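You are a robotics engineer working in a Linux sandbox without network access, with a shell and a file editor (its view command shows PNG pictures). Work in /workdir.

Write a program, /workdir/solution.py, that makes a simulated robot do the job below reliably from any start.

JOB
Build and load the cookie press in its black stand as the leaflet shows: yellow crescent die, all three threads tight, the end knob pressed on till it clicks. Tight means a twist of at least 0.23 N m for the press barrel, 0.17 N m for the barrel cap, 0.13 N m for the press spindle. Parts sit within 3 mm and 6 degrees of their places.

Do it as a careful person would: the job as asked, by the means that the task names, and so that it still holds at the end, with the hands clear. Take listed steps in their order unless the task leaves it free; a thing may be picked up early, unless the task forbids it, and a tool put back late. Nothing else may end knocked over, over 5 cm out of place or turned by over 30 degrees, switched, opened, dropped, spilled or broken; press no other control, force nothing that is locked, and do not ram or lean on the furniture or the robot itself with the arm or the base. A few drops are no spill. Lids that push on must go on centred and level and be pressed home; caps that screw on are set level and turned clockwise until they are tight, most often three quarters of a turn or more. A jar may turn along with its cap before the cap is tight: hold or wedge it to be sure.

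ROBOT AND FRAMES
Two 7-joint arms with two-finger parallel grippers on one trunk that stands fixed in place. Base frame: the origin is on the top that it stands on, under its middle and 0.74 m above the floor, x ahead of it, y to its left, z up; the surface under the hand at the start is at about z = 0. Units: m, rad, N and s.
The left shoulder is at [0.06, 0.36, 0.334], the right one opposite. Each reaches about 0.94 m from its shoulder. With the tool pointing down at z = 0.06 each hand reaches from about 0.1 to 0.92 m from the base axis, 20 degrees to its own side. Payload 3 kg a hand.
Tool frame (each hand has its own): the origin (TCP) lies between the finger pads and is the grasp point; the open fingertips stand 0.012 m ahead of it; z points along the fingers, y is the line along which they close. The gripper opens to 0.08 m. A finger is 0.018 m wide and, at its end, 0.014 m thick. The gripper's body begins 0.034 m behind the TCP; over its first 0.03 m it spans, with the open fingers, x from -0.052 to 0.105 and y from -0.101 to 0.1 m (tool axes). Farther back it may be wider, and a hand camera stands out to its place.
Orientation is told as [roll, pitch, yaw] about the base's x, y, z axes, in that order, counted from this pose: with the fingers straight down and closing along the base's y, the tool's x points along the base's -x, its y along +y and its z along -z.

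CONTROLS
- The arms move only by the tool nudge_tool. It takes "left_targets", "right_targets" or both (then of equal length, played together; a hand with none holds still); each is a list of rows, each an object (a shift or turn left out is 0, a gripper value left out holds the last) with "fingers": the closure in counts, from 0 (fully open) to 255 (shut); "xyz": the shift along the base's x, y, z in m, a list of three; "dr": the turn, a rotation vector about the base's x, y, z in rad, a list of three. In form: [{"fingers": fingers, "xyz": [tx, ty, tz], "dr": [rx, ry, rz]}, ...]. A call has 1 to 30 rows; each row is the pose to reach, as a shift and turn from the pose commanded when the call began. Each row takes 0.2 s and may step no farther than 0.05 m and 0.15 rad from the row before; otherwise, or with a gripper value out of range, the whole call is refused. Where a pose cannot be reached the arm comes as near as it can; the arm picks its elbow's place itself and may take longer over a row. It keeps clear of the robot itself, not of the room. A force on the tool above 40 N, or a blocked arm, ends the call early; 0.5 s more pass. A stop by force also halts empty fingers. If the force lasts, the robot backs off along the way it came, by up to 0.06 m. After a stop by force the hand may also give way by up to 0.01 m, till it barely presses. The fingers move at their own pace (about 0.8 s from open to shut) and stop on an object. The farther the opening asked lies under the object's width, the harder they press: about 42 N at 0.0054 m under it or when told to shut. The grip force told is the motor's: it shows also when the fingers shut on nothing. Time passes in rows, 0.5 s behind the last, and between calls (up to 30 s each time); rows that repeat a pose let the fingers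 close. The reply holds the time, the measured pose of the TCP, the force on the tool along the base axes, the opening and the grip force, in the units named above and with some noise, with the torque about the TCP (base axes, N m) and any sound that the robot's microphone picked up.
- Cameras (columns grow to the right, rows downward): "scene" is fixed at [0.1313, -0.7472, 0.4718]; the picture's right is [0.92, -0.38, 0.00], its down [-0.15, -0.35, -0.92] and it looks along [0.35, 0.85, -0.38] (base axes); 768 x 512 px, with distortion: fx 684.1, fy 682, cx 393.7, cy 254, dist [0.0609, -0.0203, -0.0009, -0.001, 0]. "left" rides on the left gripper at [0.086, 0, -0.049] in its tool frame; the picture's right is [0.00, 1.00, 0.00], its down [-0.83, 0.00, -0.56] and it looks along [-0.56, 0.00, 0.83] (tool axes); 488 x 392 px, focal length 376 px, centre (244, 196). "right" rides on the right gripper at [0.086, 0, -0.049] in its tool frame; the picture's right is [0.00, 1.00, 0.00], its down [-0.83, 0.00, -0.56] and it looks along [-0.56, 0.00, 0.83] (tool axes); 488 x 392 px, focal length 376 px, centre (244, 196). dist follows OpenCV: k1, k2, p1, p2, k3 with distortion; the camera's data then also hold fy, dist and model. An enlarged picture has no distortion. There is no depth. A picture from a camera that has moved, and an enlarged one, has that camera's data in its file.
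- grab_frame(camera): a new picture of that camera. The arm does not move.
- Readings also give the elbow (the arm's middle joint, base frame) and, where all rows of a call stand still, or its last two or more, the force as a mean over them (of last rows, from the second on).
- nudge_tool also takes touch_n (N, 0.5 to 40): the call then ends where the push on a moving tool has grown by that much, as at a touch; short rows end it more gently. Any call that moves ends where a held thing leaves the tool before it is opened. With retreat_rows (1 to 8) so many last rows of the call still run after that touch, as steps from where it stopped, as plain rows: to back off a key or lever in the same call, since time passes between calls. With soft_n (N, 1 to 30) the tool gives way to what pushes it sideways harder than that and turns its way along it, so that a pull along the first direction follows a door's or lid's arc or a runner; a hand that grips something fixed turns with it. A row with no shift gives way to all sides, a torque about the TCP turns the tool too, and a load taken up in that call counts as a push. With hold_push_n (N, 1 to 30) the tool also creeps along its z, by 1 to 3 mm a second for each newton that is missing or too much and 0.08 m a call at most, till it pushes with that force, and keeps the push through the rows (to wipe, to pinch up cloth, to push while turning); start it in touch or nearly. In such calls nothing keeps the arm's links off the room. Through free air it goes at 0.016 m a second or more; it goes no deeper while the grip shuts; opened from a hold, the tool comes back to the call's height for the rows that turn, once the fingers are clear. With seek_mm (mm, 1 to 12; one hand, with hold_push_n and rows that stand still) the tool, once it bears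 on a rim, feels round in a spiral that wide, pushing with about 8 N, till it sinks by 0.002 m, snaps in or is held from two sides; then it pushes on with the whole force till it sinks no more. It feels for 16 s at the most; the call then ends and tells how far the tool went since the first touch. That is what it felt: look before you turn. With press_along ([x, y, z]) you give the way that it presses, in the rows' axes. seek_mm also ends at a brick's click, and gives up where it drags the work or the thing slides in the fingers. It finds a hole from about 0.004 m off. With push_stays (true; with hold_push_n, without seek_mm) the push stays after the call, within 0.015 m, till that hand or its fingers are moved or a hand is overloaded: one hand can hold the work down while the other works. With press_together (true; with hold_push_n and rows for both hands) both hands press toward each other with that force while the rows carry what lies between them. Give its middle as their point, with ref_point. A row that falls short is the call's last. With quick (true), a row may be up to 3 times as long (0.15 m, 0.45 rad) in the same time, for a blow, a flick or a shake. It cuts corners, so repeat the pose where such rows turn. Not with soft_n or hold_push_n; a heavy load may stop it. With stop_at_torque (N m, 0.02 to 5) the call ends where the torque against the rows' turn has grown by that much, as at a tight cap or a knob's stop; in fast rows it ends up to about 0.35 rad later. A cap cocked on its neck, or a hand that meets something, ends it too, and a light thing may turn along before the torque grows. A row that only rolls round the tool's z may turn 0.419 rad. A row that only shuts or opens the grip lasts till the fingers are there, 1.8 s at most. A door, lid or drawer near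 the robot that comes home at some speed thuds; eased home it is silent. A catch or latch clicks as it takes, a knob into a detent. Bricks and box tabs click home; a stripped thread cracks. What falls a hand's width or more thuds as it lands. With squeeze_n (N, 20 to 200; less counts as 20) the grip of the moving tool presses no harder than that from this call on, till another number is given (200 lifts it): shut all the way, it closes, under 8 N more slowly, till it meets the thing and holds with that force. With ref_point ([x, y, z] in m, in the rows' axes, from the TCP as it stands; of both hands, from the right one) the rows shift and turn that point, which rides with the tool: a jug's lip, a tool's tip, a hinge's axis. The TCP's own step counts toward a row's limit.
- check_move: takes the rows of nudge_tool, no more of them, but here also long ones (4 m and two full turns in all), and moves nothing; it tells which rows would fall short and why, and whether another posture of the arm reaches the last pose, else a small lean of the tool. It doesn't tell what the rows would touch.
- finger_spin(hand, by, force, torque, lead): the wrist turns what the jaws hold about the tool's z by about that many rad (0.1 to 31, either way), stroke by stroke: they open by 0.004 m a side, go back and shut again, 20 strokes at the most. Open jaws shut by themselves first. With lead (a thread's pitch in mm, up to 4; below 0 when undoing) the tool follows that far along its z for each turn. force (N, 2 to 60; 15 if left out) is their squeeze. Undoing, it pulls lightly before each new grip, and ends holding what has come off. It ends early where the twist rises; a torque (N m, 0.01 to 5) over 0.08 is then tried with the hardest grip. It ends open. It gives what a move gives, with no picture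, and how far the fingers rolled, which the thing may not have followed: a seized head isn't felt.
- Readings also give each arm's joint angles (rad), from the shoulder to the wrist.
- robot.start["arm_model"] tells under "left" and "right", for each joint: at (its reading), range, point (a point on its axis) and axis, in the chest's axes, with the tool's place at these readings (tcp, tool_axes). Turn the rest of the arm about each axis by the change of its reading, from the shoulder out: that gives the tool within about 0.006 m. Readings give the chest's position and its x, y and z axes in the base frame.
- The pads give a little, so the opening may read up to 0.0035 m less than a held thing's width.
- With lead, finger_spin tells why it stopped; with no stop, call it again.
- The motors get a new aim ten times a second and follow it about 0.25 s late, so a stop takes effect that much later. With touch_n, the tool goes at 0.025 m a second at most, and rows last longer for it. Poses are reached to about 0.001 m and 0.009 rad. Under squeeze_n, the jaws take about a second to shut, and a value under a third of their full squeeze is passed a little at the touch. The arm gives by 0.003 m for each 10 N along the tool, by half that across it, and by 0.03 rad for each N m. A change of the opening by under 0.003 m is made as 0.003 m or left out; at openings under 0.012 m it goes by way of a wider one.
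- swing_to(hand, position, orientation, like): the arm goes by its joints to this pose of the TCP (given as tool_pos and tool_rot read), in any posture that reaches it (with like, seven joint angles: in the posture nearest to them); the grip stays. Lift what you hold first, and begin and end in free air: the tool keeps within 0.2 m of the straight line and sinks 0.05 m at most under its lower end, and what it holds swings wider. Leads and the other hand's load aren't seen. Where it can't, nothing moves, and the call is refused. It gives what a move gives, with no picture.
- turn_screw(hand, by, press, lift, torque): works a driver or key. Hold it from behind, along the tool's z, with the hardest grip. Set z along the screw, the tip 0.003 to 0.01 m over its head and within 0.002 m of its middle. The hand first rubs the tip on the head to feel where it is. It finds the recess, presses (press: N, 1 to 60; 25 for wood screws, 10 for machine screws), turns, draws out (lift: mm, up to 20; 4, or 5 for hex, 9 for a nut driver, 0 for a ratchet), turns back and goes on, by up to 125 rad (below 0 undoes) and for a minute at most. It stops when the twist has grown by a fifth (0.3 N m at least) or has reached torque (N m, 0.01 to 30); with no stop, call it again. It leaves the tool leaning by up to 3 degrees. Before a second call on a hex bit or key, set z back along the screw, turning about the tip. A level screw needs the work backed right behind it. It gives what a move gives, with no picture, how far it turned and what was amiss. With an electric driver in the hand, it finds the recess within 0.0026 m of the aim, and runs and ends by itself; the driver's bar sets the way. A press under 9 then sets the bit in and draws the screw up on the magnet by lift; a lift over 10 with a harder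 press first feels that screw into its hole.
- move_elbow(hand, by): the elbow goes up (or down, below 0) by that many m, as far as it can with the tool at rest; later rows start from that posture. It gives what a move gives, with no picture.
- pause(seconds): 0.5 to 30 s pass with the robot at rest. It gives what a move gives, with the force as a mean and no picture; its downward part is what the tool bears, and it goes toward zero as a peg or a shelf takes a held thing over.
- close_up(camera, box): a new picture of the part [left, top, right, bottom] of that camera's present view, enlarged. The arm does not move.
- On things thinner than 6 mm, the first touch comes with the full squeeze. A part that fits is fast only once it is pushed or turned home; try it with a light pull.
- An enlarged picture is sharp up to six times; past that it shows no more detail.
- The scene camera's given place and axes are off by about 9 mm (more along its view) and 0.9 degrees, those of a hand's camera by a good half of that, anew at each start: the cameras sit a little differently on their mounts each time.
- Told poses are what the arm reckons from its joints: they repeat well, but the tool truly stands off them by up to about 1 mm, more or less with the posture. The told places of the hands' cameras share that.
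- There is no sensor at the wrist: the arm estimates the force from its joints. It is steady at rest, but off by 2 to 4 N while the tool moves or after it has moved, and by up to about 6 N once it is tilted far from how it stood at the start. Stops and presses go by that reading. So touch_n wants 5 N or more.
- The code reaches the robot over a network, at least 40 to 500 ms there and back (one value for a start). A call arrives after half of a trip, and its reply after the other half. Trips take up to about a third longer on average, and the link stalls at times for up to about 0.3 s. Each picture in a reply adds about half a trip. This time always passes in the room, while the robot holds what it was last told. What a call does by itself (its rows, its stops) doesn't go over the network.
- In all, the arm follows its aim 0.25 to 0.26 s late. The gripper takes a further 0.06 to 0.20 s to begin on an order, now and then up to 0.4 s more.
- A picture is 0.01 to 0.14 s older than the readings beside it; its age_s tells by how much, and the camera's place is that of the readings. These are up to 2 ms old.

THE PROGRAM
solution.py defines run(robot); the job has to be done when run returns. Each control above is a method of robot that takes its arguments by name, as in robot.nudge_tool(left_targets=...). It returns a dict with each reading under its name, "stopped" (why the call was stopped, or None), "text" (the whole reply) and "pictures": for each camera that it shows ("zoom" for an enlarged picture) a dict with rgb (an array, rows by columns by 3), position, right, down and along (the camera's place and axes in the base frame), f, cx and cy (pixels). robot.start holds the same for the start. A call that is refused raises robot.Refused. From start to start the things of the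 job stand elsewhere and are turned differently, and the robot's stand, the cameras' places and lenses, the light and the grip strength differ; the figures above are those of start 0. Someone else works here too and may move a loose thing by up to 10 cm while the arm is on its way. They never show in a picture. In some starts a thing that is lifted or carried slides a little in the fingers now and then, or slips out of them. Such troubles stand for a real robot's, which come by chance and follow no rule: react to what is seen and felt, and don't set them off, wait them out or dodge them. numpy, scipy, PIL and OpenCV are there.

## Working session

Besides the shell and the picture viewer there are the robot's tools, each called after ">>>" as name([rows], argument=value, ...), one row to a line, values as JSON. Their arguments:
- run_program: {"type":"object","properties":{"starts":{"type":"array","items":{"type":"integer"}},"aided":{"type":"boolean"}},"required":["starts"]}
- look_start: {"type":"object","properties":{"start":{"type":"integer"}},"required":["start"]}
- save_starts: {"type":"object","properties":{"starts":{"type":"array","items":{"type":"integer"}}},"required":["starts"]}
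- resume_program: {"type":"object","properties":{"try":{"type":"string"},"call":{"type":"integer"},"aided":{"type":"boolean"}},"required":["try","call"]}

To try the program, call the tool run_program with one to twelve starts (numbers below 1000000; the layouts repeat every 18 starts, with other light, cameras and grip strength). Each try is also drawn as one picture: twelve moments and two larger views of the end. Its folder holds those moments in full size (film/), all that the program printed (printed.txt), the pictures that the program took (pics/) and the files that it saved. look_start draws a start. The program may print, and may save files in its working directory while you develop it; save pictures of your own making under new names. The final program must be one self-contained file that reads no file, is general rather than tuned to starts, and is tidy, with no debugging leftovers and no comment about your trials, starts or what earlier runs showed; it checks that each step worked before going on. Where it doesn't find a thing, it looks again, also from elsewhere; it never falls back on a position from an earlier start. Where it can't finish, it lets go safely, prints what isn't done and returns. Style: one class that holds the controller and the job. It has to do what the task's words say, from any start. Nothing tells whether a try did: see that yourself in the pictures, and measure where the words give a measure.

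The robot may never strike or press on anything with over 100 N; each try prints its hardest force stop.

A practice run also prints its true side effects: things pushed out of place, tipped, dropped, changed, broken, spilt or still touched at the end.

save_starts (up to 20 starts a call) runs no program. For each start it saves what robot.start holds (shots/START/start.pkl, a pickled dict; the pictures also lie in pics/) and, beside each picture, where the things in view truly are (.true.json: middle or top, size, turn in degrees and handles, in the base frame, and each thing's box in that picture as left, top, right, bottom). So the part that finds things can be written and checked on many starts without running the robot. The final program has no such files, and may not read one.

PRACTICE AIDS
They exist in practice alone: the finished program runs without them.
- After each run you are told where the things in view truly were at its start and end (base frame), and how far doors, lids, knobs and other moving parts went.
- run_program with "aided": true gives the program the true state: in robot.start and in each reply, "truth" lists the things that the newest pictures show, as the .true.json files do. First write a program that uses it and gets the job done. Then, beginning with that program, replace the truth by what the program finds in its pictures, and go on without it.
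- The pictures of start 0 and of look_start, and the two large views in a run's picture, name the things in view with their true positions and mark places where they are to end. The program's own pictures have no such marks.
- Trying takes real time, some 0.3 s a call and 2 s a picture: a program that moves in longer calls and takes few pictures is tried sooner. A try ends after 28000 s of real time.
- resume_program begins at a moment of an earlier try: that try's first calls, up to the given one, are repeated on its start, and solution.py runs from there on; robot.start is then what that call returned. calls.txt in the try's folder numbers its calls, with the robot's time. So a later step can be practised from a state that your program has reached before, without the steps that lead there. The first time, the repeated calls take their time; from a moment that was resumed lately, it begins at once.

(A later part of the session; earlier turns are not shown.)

```bash
cd /workdir; cat dev/src/35_fit.py dev/src/40_map.py dev/src/50_look.py
```

```text
    # Fitting shapes to pictures

    def edge_matches(self, view, shape, pose, reach):
        """Looks across each visible edge of a shape, as far as reach, for an edge in a picture.

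        Returns the edges' points, the normals of the planes of sight on which they should lie,
        how far they are off these planes, and how distinct the edges found are.
        """
        eye = view['camera'][:3, 3]
        points, directions = visible_edges(shape, (eye - pose[:3, 3]) @ pose[:3, :3], .002)
        points, directions = placed(pose, points), directions @ pose[:3, :3].T
        if np.hypot(*(pose - self.stand)[:2, 3]) < .03:  # the press may hide some of it
            rays = points + (eye - points) * (.002 * np.arange(1, 14) ** 2)[:, None, None]
            seen = points[:, 2] > shape.get('sunk', -1)
            for other in set(self.done) - {'barrel'}:
                seen &= depth_in(PARTS[other], placed(np.linalg.inv(self.where[other]), rays)).min(0) > -.0005
            points, directions = points[seen], directions[seen]
        if not len(points):
            return points, points, np.zeros(0), np.zeros(0)
        normals = np.cross(directions, points - eye)
        normals /= np.linalg.norm(normals, axis=1, keepdims=True)
        pixel = np.linalg.norm(pose[:3, 3] - eye) / view['lens'][0, 0]
        step = max(pixel / 2, reach / 14)
        offsets = np.arange(-int(reach / step) - 5, int(reach / step) + 6) * step
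        lines = points[:, None] + normals[:, None] * offsets[:, None]
        pixels = np.float32([self.project(view, lines + directions[:, None] * side) for side in (-.0005, .0005)])
        profiles = sum(cv2.remap(view['contrast'], row, None, cv2.INTER_LINEAR, borderValue=[np.nan] * 4)
                       for row in pixels) / 2
        slopes = ndimage.gaussian_filter1d(profiles, max(.8 * pixel / step, .7), axis=1, order=1)
        shown = np.isfinite(slopes).all((1, 2))
        slopes = np.linalg.norm(slopes, axis=2) / (profiles[..., 0].mean(1, keepdims=True) + 40)
        slopes = np.nan_to_num(slopes) * max(2.5 * pixel / step, 2)
        middle = slopes[:, 1:-1]
        peaks = (middle >= slopes[:, :-2]) & (middle > slopes[:, 2:])
        worth = peaks * middle / (middle + .1) * np.exp(-(offsets[1:-1] / reach) ** 2)
        best = worth.argmax(1)
        before, peak, after = (slopes[np.arange(len(best)), best + shift] for shift in range(3))
        off = offsets[best + 1] + step * np.clip((after - before) / (4 * peak - 2 * before - 2 * after + 1e-9), -.5, .5)
        distinct = (worth.max(1) > 0) * peak ** 2 / (peak ** 2 + .04 ** 2)
        return points[shown], normals[shown], off[shown], distinct[shown]

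    def fit(self, shape, pose, views, reaches, slack=(.01,) * 3 + (.3,) * 3, about=None):
        """Moves a shape from a pose until its edges lie on those of some views, each of which may be a little off.

        The slack tells how far the pose may be off along and about the axes of the frame given,
        else those of the shape's middle. Returns the pose and how well each of its edge points was found.
        """
        about = pose @ rise(height_of(shape) / 2) if about is None else about
        slack = np.r_[slack, np.full(3 * len(views), .0003 if len(views) > 1 else 1e-6)]
        start, moved = pose, np.zeros(len(slack))
        for reach in reaches:
            matches = [self.edge_matches(view, shape, frame(shift) @ pose, reach)
                       for view, shift in zip(views, moved[6:].reshape(-1, 3))]
            points, normals, off, distinct = (np.concatenate(column) for column in zip(*matches))
            if len(points) < 12:
                return pose, np.zeros(1)
            rates = np.c_[normals @ about[:3, :3], np.cross(points - about[:3, 3], normals) @ about[:3, :3],
                          block_diag(*(match[1] for match in matches))]
            wanted, left = off + rates @ moved, off
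            for spread in reach * np.array([1, .6, .4, .3]):
                weights = distinct / (1 + (left / spread) ** 2) ** 2 / (3 * spread) ** 2
                moved = np.linalg.solve(rates.T * weights @ rates + np.diag(slack ** -2), rates.T * weights @ wanted)
                left = wanted - rates @ moved
            pose = about @ frame(moved[:3], moved[3:6]) @ np.linalg.inv(about) @ start
        return pose, distinct * np.exp(-(left / reaches[-1] * 2) ** 2)

    def believable(self, name, pose, views):
        """Tells whether a part can lie as a fit has it, and shows its colour there if that is a strong one."""
        shape = PARTS[name]
        if underside_of(name, pose) < -.005 or name == 'barrel' and self.on_press(name, pose) and abs(pose[2, 2]) < .8:
            return False
        if shape['colour'] not in ('red', 'yellow'):
            return True
        shown = [view['colours'][self.outline(view, [(shape['solid'], pose)], 0), COLOURS.index(shape['colour'])]
                 for view in views]
        return any(pixels.sum() > .15 * len(pixels) for pixels in shown)

    def best_fit(self, name, poses, views):
        """The pose of a part that close views bear out best, starting from each of some. None if there is none."""
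        shape, fits = PARTS[name], []
        for view in views:
            self.sort_colours(view)
        for _ in range(3):
            for start in poses:
                pose, found = self.fit(shape, start, views, (.006, .004, .003, .002, .0012, .0008))
                spare = found - shape.get('share', .44)
                fits.append((max(spare.sum(), spare.mean()), pose))
            fits.sort(key=lambda fit: -fit[0])
            score, pose = next((fit for fit in fits if self.believable(name, fit[1], views)), (0, None))
            if pose is None:
                return None
            # The fit may have caught on the wrong edges, so it starts anew from all round the best so far.
            poses = [pose @ change for sign in (-1, 1) for change in (spin(.4 * sign), rise(.012 * sign))]
            poses += [frame(.007 * sign * axis) @ pose for sign in (-1, 1) for axis in np.eye(3)]
        if score <= 0:
            return None
        return reversed_pose(name, pose) if shape.get('reversible') and pose[2, 2] < 0 else pose

    # The map of the table

    def outline(self, view, bodies, margin):
        """The pixels of a view that some bodies cover, with a margin in pixels."""
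        mask = np.zeros(view['clear'].shape, np.uint8)
        for prisms, pose in bodies:
            for prism in prisms:
                pixels = np.clip(self.project(view, placed(pose, corners_of([prism]))), -9999, 9999)
                cv2.fillConvexPoly(mask, cv2.convexHull(np.int32(np.round(pixels))), 1)
        return ndimage.distance_transform_edt(1 - mask) <= margin if mask.any() else mask > 0

    def layers(self, views, images, heights):
        """Lays an image of each view on the map at each height, and averages the views that see a cell."""
        images = [np.float32(np.dstack([image, view['clear']]) * view['clear'][..., None])
                  for view, image in zip(views, images)]
        for height in heights:
            total = np.zeros(GRID + images[0].shape[2:], np.float32)
            for view, image in zip(views, images):
                total += self.from_above(view, image, GRID_CORNER + (0, 0, height), CELL, GRID)
            yield total[..., :-1] / (total[..., -1:] + .5)

    def find_leaflets(self, views):
        """The poses of the leaflets' feet, from the five lines that run up each of them."""
        def shifted(image, shift):
            return cv2.warpAffine(image, np.c_[np.eye(2), -shift[::-1] / CELL], GRID[::-1])

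        lines = []
        for view in views:
            grey = cv2.GaussianBlur(np.log(np.float32(view['rgb']).mean(2) + 25), (0, 0), .7)
            lines.append(np.minimum(cv2.morphologyEx(grey, cv2.MORPH_BLACKHAT, np.ones((1, 7))) / .08, 1) - .25)
        heights, yaws, scores = np.arange(.015, .235, .012), np.radians(np.arange(-20, 21)), []
        stack = list(self.layers(views, lines, heights))
        for yaw in yaws:
            back, across = spin(yaw)[:2, :2].T
            slope = sum(shifted(layer, back * height * np.tan(LEAFLET_LEAN)) for layer, height in zip(stack, heights))
            scores.append(sum(shifted(slope, across * .101 * line) for line in range(-2, 3)) / 5 / len(heights))
        scores, feet = np.array(scores), []
        scores[:, :int((self.stand[0, 3] - GRID_CORNER[0]) / CELL)] = 0
        while scores.max() > .035:
            turn, x, y = ndimage.maximum_position(scores)
            feet.append(frame(GRID_CORNER + (x * CELL, y * CELL, 0), (0, 0, yaws[turn])))
            scores[:, :, max(y - 200, 0):y + 200] = 0
        return feet

    def find_boards(self, views):
        """The cells of the map that the wooden boards take up, also under the things on them."""
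        wood = next(self.layers(views, [view['wood'] for view in views], [BOARD]))[..., 0]
        wood, boards = np.uint8(ndimage.binary_opening(wood > .4, iterations=3)), np.zeros(GRID, np.uint8)
        for outline in cv2.findContours(wood, cv2.RETR_EXTERNAL, cv2.CHAIN_APPROX_SIMPLE)[0]:
            cv2.fillConvexPoly(boards, np.int32(np.round(cv2.boxPoints(cv2.minAreaRect(outline)))), 1)
        return boards > 0

    def chart(self, views, boards):
        """The map's layers at each level: edges that face four ways, the colours, and things of any kind."""
        images = []
        for view in views:
            contrast = cv2.GaussianBlur(np.nan_to_num(view['contrast']), (0, 0), 1.1)
            right, down = view['camera'][0, :2] + 1j * view['camera'][1, :2]
            slopes = cv2.Sobel(contrast, -1, 1, 0) * right + cv2.Sobel(contrast, -1, 0, 1) * down
            squares = (slopes / (contrast[..., :1] + 40) / 8) ** 2
            edges = squares.sum(2) / (np.abs(squares).sum(2) + .012 ** 2)
            images.append(np.dstack([edges.real, edges.imag, view['colours'], view['things']]))
        levels = []
        for layer in self.layers(views, images, np.arange(0, .136, LEVEL)):
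            glass = np.where(boards, layer[..., -3], layer[..., -2])  # pale over wood, cool over the table
            edges, colours, things = layer[..., :2], layer[..., 2:-1], layer[..., -1]
            levels.append(np.int8(100 * np.dstack([edges, -edges, colours, glass, things])))
        return np.moveaxis(levels, 3, 0).copy()

    def match_map(self, name, chart, corner, size):
        """For each way in which a part may rest, its pose over a corner cell and its scores from there on."""
        for pose, sets in templates(name):
            for lift in (0, 3):
                shares = []
                for entries in sets:
                    total = np.zeros(size, np.int16)
                    for layer, level, x, y in (entries + (0, lift, *corner)).tolist():
                        total += chart[layer, level, x:x + size[0], y:y + size[1]]
                    shares.append(total / np.float32(100 * len(entries)))
                edges, inner, outer = shares
                scores = np.maximum(edges, 0) * (inner - 1.5 * outer)
                yield frame(GRID_CORNER + (*(CELL * np.array(corner)), LEVEL * lift)) @ pose, scores

    def guesses(self, name, chart, wrong):
        """Poses of a part that fit the map well, with their scores: a few unlike ones at each of the best places."""
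        border = 40
        best = functools.reduce(np.maximum, (scores for _, scores in self.match_map(
            name, chart, (border, border), np.array(GRID) - 2 * border)))
        places = GRID_CORNER[:2] + CELL * (np.moveaxis(np.indices(best.shape), 0, 2) + border)
        for place in wrong:
            best[np.linalg.norm(places - place[:2], axis=2) < .018] = 0
        found, enough = [], .5 * best.max()
        for _ in range(8):
            x, y = ndimage.maximum_position(best)
            if best[x, y] <= enough:
                break
            best[np.linalg.norm(places - places[x, y], axis=2) < .018] = 0
            near = [(scores.max(), frame((*np.multiply(ndimage.maximum_position(scores), CELL), 0)) @ pose)
                    for pose, scores in self.match_map(name, chart, (x + border - 5, y + border - 5), (11, 11))]
            unlike = []
            for score, pose in sorted(near, key=lambda guess: -guess[0]):
                if score > enough and all(pose[:3, 2] @ other[:3, 2] < .8 for _, other in unlike):
                    unlike.append((score, pose))
            found += unlike[:6]
        return found

    def locate(self, name, views, chart, wrong=()):
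        """The likeliest pose of a loose part in the views of a survey, leaving out some wrong places; or None."""
        best, enough = None, .005
        for score, guess in self.guesses(name, chart, [*wrong, *itertools.starmap(middle_of, self.where.items())]):
            seeing = [view for view in views
                      if (np.abs(self.project(view, middle_of(name, guess)) - VIEW / 2) < VIEW / 2).all()]
            if seeing:
                pose, found = self.fit(PARTS[name], guess, seeing, (.005, .004, .003, .002, .0015))
                taken = any(distance(PARTS[other]['solid'], there, middle_of(name, pose)) < .002
                            for other, there in self.where.items())
                score *= found.mean() - .2
                if score > enough and -.006 < underside_of(name, pose) < .03 and not taken:
                    best, enough = pose, score
        return best

    def map_clutter(self, views, boards):
        """Maps the boards and whatever stands where all views show something else than ground, and the free spots."""
        parts = [(PARTS[name]['solid'], pose) for name, pose in self.where.items()] + [(STAND, self.stand)]
        things = [view['things'] & ~self.outline(view, parts, 3) for view in views]
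        ground = [np.dstack([view['wood'], ~view['wood'] & ~view['things']]) for view in views]
        wood, table = np.moveaxis(next(self.layers(views, ground, [BOARD])), 2, 0)
        filled, solid = [], np.zeros(GRID, bool)
        for top, layer in zip(TOPS, self.layers(views, things, TOPS - .004)):
            seen = ndimage.binary_opening(layer[..., 0] > .62)
            solid = seen if top < .025 else seen & ndimage.binary_dilation(solid)
            filled.append(solid)
        filled[0] = filled[0] | boards
        filled = np.uint8(np.logical_or.accumulate(filled[::-1])[::-1])
        self.clutter = CELL * np.dstack([np.minimum(cv2.distanceTransform(1 - level, cv2.DIST_L2, 5), 200)
                                         - cv2.distanceTransform(level, cv2.DIST_L2, 5) for level in filled])
        self.spots = []
        for height, share in ((BOARD, wood), (0, table)):
            level = cv2.distanceTransform(np.uint8(share > .62), cv2.DIST_L2, 5) > .04 / CELL
            self.spots += [GRID_CORNER + (*(cell * 8 * CELL), height) for cell in np.argwhere(level[::8, ::8])]

    def changes(self, chart):
        """The map's layers, with the edges and things that have been there all along toned down."""
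        chart = chart.copy()
        chart[:4] = np.clip(chart[:4] - np.float32(.8) * self.first_chart[:4], -100, 100)
        chart[-1] = np.maximum(chart[-1] - self.first_chart[-1], 0)
        return chart

    def map_table(self, views, lost=None, wrong=()):
        """Finds the loose parts, the larger ones first, and then maps the rest. Those not seen keep their places.

        A lost part is sought chiefly where something has changed, and not at the places known to be wrong.
        """
        printed = [([(.018, .31, (.001, .21), 4)], foot @ pitch(LEAFLET_LEAN)) for foot in self.leaflets]
        press = [(PARTS[name]['solid'], self.where[name]) for name in self.done]
        for view in views:
            view['clear'] &= ~self.outline(view, printed, 0) & ~self.outline(view, press, 2)
            self.sort_colours(view)
        boards = self.find_boards(views)
        chart = self.chart(views, boards)
        if self.first_chart is None:
            self.first_chart = chart
        before, self.where = self.where, {name: self.where[name] for name in self.done}
        for name in ('ring', 'cap', 'die', 'dough', 'handle', 'piston', 'barrel', 'spindle', 'knob'):
            if name == lost:
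                pose = self.locate(name, views, self.changes(chart), wrong)
            else:
                pose = None if name in self.done else self.locate(name, views, chart)
            if pose is not None:
                self.where[name] = pose
        self.where = before | self.where
        self.map_clutter(views, boards)

    # Looking for things

    def survey(self):
        """Pictures of the whole table from above; each survey takes them from other places."""
        shift = np.array([(0, 0, 0), (-.02, .04, .02), (0, -.04, .02)][self.surveys % 3])
        self.surveys += 1
        return [self.picture(hand) for hand, places in SURVEY.items() for *place, lean in places
                if self.reach([view_pose(place + shift, 0, lean, 0)], hands=[hand])]

    def look_round(self, target, size, count, lean, ranges, hands=tuple(SIDE), without=()):
        """Enlarged pictures of a place, each from another side: at about that lean, and the first range if possible."""
        aways, leans, yaws = np.reshape(np.meshgrid(ranges, lean * np.array([.3, .9, 1.45]),
                                                    np.arange(12) * np.pi / 6), (3, -1))
        goals = np.array([view_pose(target, *view) for view in zip(aways, leans, yaws)])
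        sights = (placed(goals, LENS[None])[:, 0] - target) / aways[:, None]
        cost = 3 * np.abs(leans - lean) + 5 * (aways != ranges[0])
        if self.clutter is not None:
            cost += 8 * (self.gap(target + sights[:, None] * np.arange(.035, .2, .005)[:, None], without).min(1) < .005)
        views = []
        for _ in range(count):
            choice = self.reach(goals, cost, hands)
            if choice:
                views.append(self.picture(choice[0], target, size))
                cost = cost + 10 * np.maximum(1 - np.linalg.norm(sights - sights[choice[1]], axis=1) / lean / 1.6, 0)
        return views

    def calibrate(self, views):
        """Finds the stand in a survey, and looks at it from all round to learn how the joints and cameras sit."""
        stand = self.find_stand(views)
        for hand, (count, ranges) in itertools.product(SIDE, ((3, (.39, .34)), (4, (.26, .3)))):
            views = views + self.look_round(stand, .14, count, .3, ranges, [hand])
        self.stand = self.fit_arms(views, stand)

    def set_up(self):
        """Finds the stand, calibrates the cameras and maps the table."""
        for hand in SIDE:
            tool = self.tool(hand)
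            self.glide(hand, rise(max(.4 - tool[2, 3], 0)) @ tool, step=.04)
        for _ in range(3):
            views = self.survey()
            self.calibrate(views)
            if self.stand is not None:
                break
        else:
            raise RuntimeError('the stand was not found')
        self.fixtures.append((STAND, self.stand))
        self.balance(views)
        self.leaflets = self.find_leaflets(views)
        self.fixtures += [(LEAFLET, foot @ pitch(LEAFLET_LEAN) @ frame((.086, 0, 0))) for foot in self.leaflets]
        self.wall = max((foot[0, 3] + .19 for foot in self.leaflets), default=self.wall)
        self.map_table(views)
        while len(self.where) < len(PARTS) and self.surveys < 3:
            self.map_table(self.survey())
        spindle = self.where.get('spindle')
        if spindle is not None and tilt_of(spindle) < .2:
            self.fixtures.append((HOLDER, frame((*spindle[:2, 3], BOARD))))

    def on_press(self, name, pose=None):
        middle = middle_of(name, self.where[name] if pose is None else pose)
        return np.hypot(*(middle - self.stand[:3, 3])[:2]) < .03

    def likely_poses(self, name):
        """Poses that a part may have in the place where it is thought to be."""
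        shape, pose = PARTS[name], self.where[name]
        place, rests = middle_of(name, pose)[:2], [rest for rest, _ in templates(name)]
        rests = rests[::1 + (len(rests) > 60)]
        poses = [pose, reversed_pose(name, pose)]
        poses += [frame((*place, max(underside_of(name, pose), BOARD / 2))) @ rest for rest in rests]
        if self.on_press(name):
            poses += [frame((*place, height)) @ rest for rest in rests if tilt_of(rest) < .1
                      for height in np.linspace(shape['seat'], shape['entry'], 4)]
        return poses

    def study(self, name):
        """Looks closely where a part is thought to be and notes its pose. Tells whether it is there."""
        size = 2 * np.abs(corners_of(PARTS[name]['solid']) - (0, 0, height_of(PARTS[name]) / 2)).max() + .05
        views = self.look_round(middle_of(name, self.where[name]), size, 2 if self.on_press(name) else 3, .55,
                                (.24, .36), without=[name, *self.done])
        for _ in range(2):  # where it isn't quite in its place, the first fit may mistake how it lies
            pose = self.best_fit(name, self.likely_poses(name), views) if len(views) > 1 else None
            expected = middle_of(name, self.where.pop(name))
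            if pose is None:
                return False
            self.where[name] = pose
            if np.linalg.norm((middle_of(name, pose) - expected)[:2]) < .002:
                break
        if tilt_of(pose) < .08 and not self.on_press(name):  # it stands on level ground
            self.where[name] = frame(middle_of(name, pose)) @ spin(yaw_of(pose)) @ rise(-height_of(PARTS[name]) / 2)
        return True

    def find(self, name):
        """Makes sure where a part is: where it was last, else anywhere on the table, else on the press."""
        for _ in range(3):
            if name in self.where and self.study(name):
                return True
            views, wrong = self.survey(), []
            while len(wrong) < 3:
                self.map_table(views, name, wrong)
                if name not in self.where:
                    break
                wrong.append(middle_of(name, self.where[name]))
                if self.study(name):
                    return True
            self.where[name] = self.seats(name)[0]
        return False
```

```bash
cd /workdir; cat dev/src/60_grasp.py
```

```text
    # Taking parts and putting them down

    def seats(self, name):
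        """The poses of a part in the finished press, for each way round that it fits."""
        if name == 'ring':
            yaws = np.pi / 6 + np.arange(6) * np.pi / 3
        elif name == 'handle':
            yaws = yaw_of(self.where['spindle']) - yaw_of(self.stand) + np.arange(6) * np.pi / 3
        else:
            yaws = np.arange(12) * np.pi / 6
        return np.array([self.stand @ spin(yaw) @ rise(PARTS[name]['seat']) for yaw in yaws])

    def seatings(self, name, grip, width):
        """The tool poses that bring a held part to the press, each with the free one to which it is then lowered."""
        shape, hold = PARTS[name], np.linalg.inv(grip)
        if tilt_of(hold @ DOWN) > shape['slant'] + .15:
            return []
        fingertips = placed(hold, finger_corners(width).reshape(-1, 3))[:, 2].min()
        lowest = shape.get('rest', shape['entry'] + .0015 - fingertips)
        seats = self.seats(name) @ rise(-shape['seat'])
        ends = seats @ rise(lowest) @ hold
        free = self.hand_gap(ends, hand_balls(width + PLAY), [name]) > -.0005
        return list(zip((seats @ rise(shape['entry'] + .03) @ hold)[free], ends[free]))

    def put_downs(self, name, grip, width):
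        """Tool poses that set a held part down at the origin, and their costs: the more upright it ends, the less."""
        balls, options = hand_balls(width + PLAY), []
        steady = {'spindle': 0, 'barrel': .2, 'dough': .2}.get(name, .55)  # it rights itself from so far
        for tip in np.arange(-18, 19) * np.pi / 18:
            tool = pitch(np.arctan2(grip[0, 2], -grip[2, 2]) + tip) @ DOWN
            tool = rise(-underside_of(name, tool @ grip)) @ tool
            off = np.abs(tilt_of(tool @ grip) - np.array([0, np.pi / 2, np.pi]))
            cost = np.where(off < (steady, .36, steady), (0, 20, 40) + 8 * off, np.inf).min()
            if np.isfinite(cost) and (placed(tool, balls[:, :3])[:, 2] - balls[:, 3]).min() > -.001:
                lean = tilt_of(tool @ DOWN)  # a hand that lies nearly level leaves the wrist little room
                options.append((cost + lean + 40 * max(lean - 1.1, 0), tool))
        return sorted(options, key=lambda option: option[0])

    def distrust(self, tools):
        """A cost for tool poses that are like those tried before with the same part."""
        return sum(10 * (np.abs(tools - tried).max((1, 2)) < .3) for tried in self.tried)

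    def rolls(self, name):
        return name == 'barrel' and abs(self.where[name][2, 2]) < .5

    def grasps(self, name):
        """Ways to take a part: a cost, the tool's pose, the part's width, and the tool's poses over the press.

        Without any such poses, the part has to be put down and taken anew.
        """
        shape, rests = PARTS[name], [self.where[name]]
        if shape.get('reversible') and tilt_of(rests[0]) > 1:
            rests.append(reversed_pose(name, rests[0]))
        options = []
        least = .002 if self.rolls(name) and len(self.tried) < 2 else -.004  # the map errs on the safe side
        for pose, (rank, (site, width)), depth, slant in itertools.product(
                rests, enumerate(shape['grips']), (.007, .0095), np.arange(-16, 17) * np.pi / 18):
            yaws = {0: np.arctan2(pose[2, 1], pose[2, 0]) + np.arange(24) * np.pi / 12,
                    4: (0, np.pi), 6: np.pi / 6 + np.arange(6) * np.pi / 3}[shape['solid'][0][3]]
            tools = np.array([pose @ spin(yaw) for yaw in yaws]) @ rise(site) @ pitch(slant) @ DOWN @ rise(-depth)
            tools, balls = tools[tilt_of(tools @ DOWN) < 1.2], hand_balls(width + TIGHT_PLAY)
            if not len(tools):
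                continue
            if (distance(shape['solid'], pose, placed(tools[0], balls[:, :3])) - balls[:, 3]).min() < .003:
                continue  # the hand would run into the part itself
            gaps = np.min([self.gap(placed(tools @ rise(-back), balls[:, :3]), [name]) for back in (0, .012, .03, .06)],
                          axis=0) - balls[:, 3]
            costs = (.3 * (np.maximum(1 - gaps / .009, 0) ** 2).sum(1) + 20000 * np.maximum(-gaps.min(1), 0)
                     + 1.5 * rank + 600 * (depth - .007) + 2 * tilt_of(tools @ DOWN) + self.distrust(tools))
            if shape.get('soft'):  # held off its middle, it would swing in the light grip
                costs += 800 * abs(site - height_of(shape) / 2) * np.sin(tilt_of(pose))
            grip = np.linalg.inv(tools[0]) @ pose
            downs = self.put_downs(name, grip, width)
            overs = [over for over, _ in self.seatings(name, grip, width)] if abs(slant) < shape['slant'] + .06 else []
            for cost, tool in zip(costs[gaps.min(1) > least], tools[gaps.min(1) > least]):
                if overs:
                    options.append((cost + 5 * abs(slant), tool, width, overs))
                if downs:
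                    options.append((cost + 14 + downs[0][0], tool, width, []))
        return sorted(options, key=lambda option: option[0])

    def choices(self, name):
        """The grasps that the arms can make, best first.

        Each is a cost, a hand, its posture 6 cm short, the tool's pose, the part's width, and whether it can go in so.
        """
        options, choices, at_press = self.grasps(name), [], {}
        while options or choices:
            if options and (not choices or choices[0][0] > options[0][0] + 4):  # better ones may yet come
                batch, options = options[:100], options[100:]
                tools = np.array([option[1] for option in batch])
                for hand in SIDE:
                    joints, cost = self.postures(hand, tools @ rise(-.06))
                    there, strain = self.inverse(hand, tools, joints, ease=0)
                    strain[self.arm_gap(hand, there) < .003] = np.inf
                    cost = (cost + strain + self.inverse(hand, rise(.06) @ tools, there, ease=0)[1]) / 2
                    choices += zip(cost + [option[0] for option in batch], itertools.repeat(hand), joints, batch)
                choices = sorted((choice for choice in choices if np.isfinite(choice[0])), key=lambda choice: choice[0])
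                continue
            cost, hand, joints, (_, tool, width, overs) = choices.pop(0)
            if overs and (hand, id(overs)) not in at_press:
                at_press[hand, id(overs)] = overs, self.postures(hand, overs)[1].min()
            if not overs or at_press[hand, id(overs)][1] < 15:
                yield cost, hand, joints, tool, width, bool(overs)

    def effort(self, name):
        """The cost of the best grasp of a part."""
        return next(self.choices(name), [200])[0]

    def in_the_way(self, name):
        """A loose part that has to go before another one can be taken well, or None."""
        where, effort, found = self.where, self.effort(name), None
        away = {other: np.linalg.norm(middle_of(other, where[other]) - middle_of(name, where[name]))
                for other in where if other != name and other not in self.done}
        for other in sorted(away, key=away.get):
            if found is None and effort > 35 and away[other] < .16:
                self.where = {key: pose for key, pose in self.where.items() if key != other}
                if self.effort(name) < effort - (60 if other == 'spindle' else 25):
                    found = other
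        self.where = where
        return found

    def approach(self, name):
        """Takes a hand to 6 cm short of the best grasp within reach. Returns the hand and the grasp, or None."""
        for _, hand, joints, tool, width, direct in itertools.islice(self.choices(name), 20):
            self.park(*set(SIDE) - {hand})
            play = PLAY if self.hand_gap(tool, hand_balls(width + PLAY), [name]) > .003 else TIGHT_PLAY
            if abs(self.now[hand + '_opening'] - width - play) > .001:
                self.open_to(hand, width + play)
            if self.travel(hand, joints):
                return hand, tool, width, direct
        return None

    def last_look(self, hand, name):
        """Corrects a part's pose from just above it, and makes sure that nobody has moved it."""
        shape, pose = PARTS[name], self.where[name]
        middle = middle_of(name, pose)
        pose, found = self.fit(shape, pose, [self.picture(hand, middle, .14)], (.004, .003, .002, .0012),
                               (.002, .002, .0004, .01, .01, .02), frame(middle))
        if found.mean() < (.22 if shape.get('clear') else .35):
            raise RuntimeError(f'the {name} is no longer where it was')
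        self.where[name] = pose

    def pick(self, name, hand, tool, width):
        """Makes a grasp and lifts the part."""
        grip = np.linalg.inv(tool) @ self.where[name]
        self.tried.append(tool)
        for back in (.05, .025):
            self.settle(hand, tool @ rise(-back))
            self.last_look(hand, name)
            tool = self.where[name] @ np.linalg.inv(grip)
        self.glide(hand, tool, step=.005, touch_n=7)
        if np.linalg.norm((self.tool(hand) - tool)[:3, 3]) > .003:
            self.misses += 1
            raise RuntimeError(f'the fingers did not get round the {name}')
        if PARTS[name].get('soft'):
            self.pinch(hand, width)
        else:
            self.open_to(hand, 0, squeeze_n=40 if name == 'knob' else 30)
        tool, pose = self.tool(hand), self.where[name]
        self.held, self.width = (hand, name, centred(np.linalg.inv(tool) @ pose)), width
        if not self.holding() or not -.0045 < self.now[hand + '_opening'] - width < .003:
            self.let_go(hand, width)
            raise RuntimeError(f'the fingers missed the {name}')
        del self.where[name]
        self.tried.pop()
        self.misses = 0
        self.withdraw(hand)
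        if not self.holding() or np.linalg.norm((self.tool(hand) - tool)[:3, 3]) < .03:
            raise RuntimeError(f'the {name} did not come up with the hand')

    def pinch(self, hand, width):
        """Takes soft dough lightly.

        Jaws that come to rest on a thing short of the opening asked squeeze it hard. So they first stop
        just clear of the dough, and are then asked for less than their smallest step of 3 mm.
        """
        for _ in range(6):
            self.open_to(hand, width)
            opening = self.now[hand + '_opening']
            if abs(opening - width) < .0008:
                self.open_to(hand, opening - .0022)
                if self.squeeze(hand) > .9:
                    return
                if self.now[hand + '_opening'] < width - .0015:
                    width -= .001
            self.open_to(hand, width + PLAY)

    def squeeze(self, hand):
        return np.mean([self.call('pause', seconds=.5)[hand + '_grip_force'] for _ in range(3)])

    def holding(self):
        """Tells whether the part taken is still between the fingers."""
        hand, name, _ = self.held
        if PARTS[name].get('soft'):
            return self.squeeze(hand) > .3
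        return self.call('pause', seconds=.5)[hand + '_opening'] > .004

    def check_grip(self):
        """Looks how the held part sits in the fingers, since it may have slid down or swung."""
        hand, name, grip = self.held
        if not self.holding():
            raise RuntimeError(f'the {name} has slipped out')
        shape, tool = PARTS[name], self.tool(hand)
        view = self.picture(hand, middle_of(name, tool @ grip), height_of(shape) + .07)
        dent = np.diag([1, self.now[hand + '_opening'] / self.width if shape.get('soft') else 1, 1, 1])
        best = .25
        for slide, tip in itertools.product((0, .006, .012), (0, -.1, .1)):
            pose, found = self.fit(shape, rise(-slide) @ tool @ pitch(tip) @ dent @ grip, [view],
                                   (.004, .003, .002, .0012, .0008), (.001, .001, .001, .01, .04, .01), tool)
            score = found.mean() - .04 * bool(slide) - .06 * bool(tip)
            if score > best:
                best, pose = score, np.linalg.inv(tool @ dent) @ pose
                self.held = hand, name, centred(frame(pose[:3, 3], turn_between(np.eye(4), pose)))

    def let_go(self, hand, width):
        """Opens the fingers a little and backs away."""
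        self.open_to(hand, max(width, self.now[hand + '_opening']) + PLAY)
        self.held = None
        self.withdraw(hand)

    def free_spots(self):
        """A few spots to put a part on, handy and with room round them, and their costs."""
        spots = np.array(self.spots)
        around = [(.06 * np.cos(yaw), .06 * np.sin(yaw), .02) for yaw in np.arange(8) * np.pi / 4]
        taken = np.any([self.gap(spots + (0, 0, height)) < height - .003 for height in (.02, .05)], axis=0)
        away = np.hypot(*(spots - self.stand[:3, 3])[:, :2].T)
        cost = (10 * away + 4 * np.abs(spots[:, 0] - .3) + 100 * (taken | (away < .13) | (spots[:, 0] < .14))
                - 200 * np.minimum(self.gap(spots[:, None] + around).min(1), .02))
        chosen = []
        for index in np.argsort(cost):
            if len(chosen) < 6 and all(np.linalg.norm(spots[index] - spots[other]) > .05 for other in chosen):
                chosen.append(index)
        return spots[chosen], cost[chosen]

    def put_down(self):
        """Sets the held part on a free spot, as nearly upright as the hand can."""
        hand, name, grip = self.held
        spots, costs = (np.repeat(column, 12, 0) for column in self.free_spots())
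        balls = hand_balls(self.width + PLAY)
        for _, tool in self.put_downs(name, grip, self.width)[:5]:
            under = frame(-middle_of(name, tool @ grip) * (1, 1, 0)) @ tool
            goals = np.array([frame(spot) @ spin(turn * np.pi / 6) @ under for turn, spot in enumerate(spots)])
            blocked = np.minimum(self.hand_gap(goals, balls) + .002, self.hand_gap(goals @ rise(-.05), balls) - .01) < 0
            extra = costs + self.distrust(goals) + np.where(blocked, np.inf, self.postures(hand, goals)[1])
            if abs((tool @ grip)[2, 2]) < .5:  # the next grasp will lean over its top, which has to point a handy way
                extra += 30 * np.abs((goals @ grip @ rise(.2))[:, 0, 3] - .32)
            choice = self.reach(rise(.04) @ goals, extra, [hand])
            if choice:
                break
        else:
            raise RuntimeError(f'there is no room to put the {name} down')
        self.check_grip()
        goal, level, grip = goals[choice[1]], spots[choice[1], 2], self.held[2]
        goal = rise(level - underside_of(name, goal @ grip)) @ goal
        self.tried.append(goal)
        self.settle(hand, rise(.014) @ goal)
        self.glide(hand, rise(-.001 if PARTS[name].get('soft') else -.006) @ goal, step=.002, touch_n=5)
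        pose = self.tool(hand) @ grip
        self.where[name] = rise(level - underside_of(name, pose)) @ pose
        self.let_go(hand, self.width)

    def pushes(self, name):
        """Ways to push a part along with the shut fingers: the tool's poses before and after, and a cost."""
        pose, balls = self.where[name], hand_balls(0)
        middle, body = middle_of(name, pose) * (1, 1, 0), placed(pose, corners_of(PARTS[name]['solid'], .003))
        upper = body[body[:, 2] > max(body[:, 2].min(), BOARD) + .002]
        tools = np.array([spin(turn) @ pitch(lean) @ rise(.012) @ DOWN
                          for turn in np.arange(4) * np.pi / 2 for lean in np.linspace(-1, 1, 17)])
        options = []
        for yaw, dip in itertools.product(np.arange(16) * np.pi / 8, (.005, .009)):
            way, (ahead, aside, height) = spin(yaw)[:3, 0], ((body - middle) @ spin(yaw)[:3, :3]).T
            gaps = self.gap(upper + np.linspace(0, .035, 5)[:, None, None] * way, [name])
            if gaps.min(initial=0) < gaps[0].min(initial=0) - .001:
                continue
            lane = np.abs(aside) < .01
            path = np.array([frame(middle, (0, 0, yaw)) @ frame((along, 0, height[lane].max() - dip)) @ tools
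                             for along in ahead[lane].min() + np.array([-.022, -.002, .018])])
            free = np.minimum(self.hand_gap(path, balls, [name]).min(0), self.hand_gap(path[0], balls)) > .001
            cost = (-1000 * np.minimum(gaps[-1] - upper[:, 2], 0).sum() / len(body) - 300 * dip
                    - 200 * min(np.linalg.norm(middle + .03 * way - self.stand[:3, 3]), .15)
                    - 60 * (name == 'handle') * abs(way @ pose[:3, 2]))  # one that stands on edge is to fall flat
            costs = cost + 8 * tilt_of(tools @ DOWN) + self.distrust(path[0])
            options += zip(path[0, free], path[-1, free], costs[free])
        return sorted(options, key=lambda option: option[2])

    def shove(self, name):
        """Pushes a part that the fingers cannot get round to where it has more room."""
        options, self.misses = self.pushes(name)[:200], 0
        for hand in SIDE:
            self.open_to(hand, 0)
        choice = options and self.reach([start @ rise(-.05) for start, _, _ in options],
                                        [cost for _, _, cost in options])
        if not choice:
            raise RuntimeError(f'the {name} cannot be reached')
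        hand, (start, end, _) = choice[0], options[choice[1]]
        self.tried.append(start)
        if not self.glide(hand, start, step=.005, touch_n=7):
            self.glide(hand, end, step=.003, touch_n=7)
        self.withdraw(hand)
        del self.where[name]  # it may have rolled on or moved its neighbours, so the table is to be mapped anew

    def roll(self, name):
        """Rolls the lying barrel under the fingertips to the side where it has more room."""
        pose, self.misses, (_, length, radius, _) = self.where[name], 0, PARTS[name]['solid'][0]
        axis = placed(rise(.01) @ pose, np.linspace((0, 0, 0), (0, 0, length), 10))
        heading = np.arctan2(pose[1, 2], pose[0, 2])
        way = max((frame(middle_of(name, pose), (0, 0, heading + turn)) for turn in (0, np.pi)),
                  key=lambda way: self.gap(axis + .025 * way[:3, 1], [name]).min())
        leans, turns = np.reshape(np.meshgrid(np.linspace(-.6, .6, 7), np.arange(4) * np.pi / 2), (2, -1))
        starts = np.array([way @ frame((0, -.008, radius - .003), (0, lean, 0)) @ spin(turn) @ rise(.012) @ DOWN
                           for lean, turn in zip(leans, turns)])
        self.tried.append(starts[0])
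        for hand in SIDE:
            self.open_to(hand, 0)
        cramped = np.maximum(.005 - self.hand_gap(starts, hand_balls(0), [name]), 0)
        choice = self.reach(rise(.04) @ starts, 4 * np.abs(leans) + 1000 * cramped)
        if not choice:
            raise RuntimeError(f'the {name} cannot be reached')
        hand, index = choice
        self.glide(hand, starts[index], step=.002, touch_n=5)
        self.glide(hand, frame(.04 * way[:3, 1]) @ self.tool(hand), step=.003, hold_push_n=5, press_along=[0, 0, -1])
        self.withdraw(hand)
        del self.where[name]
```

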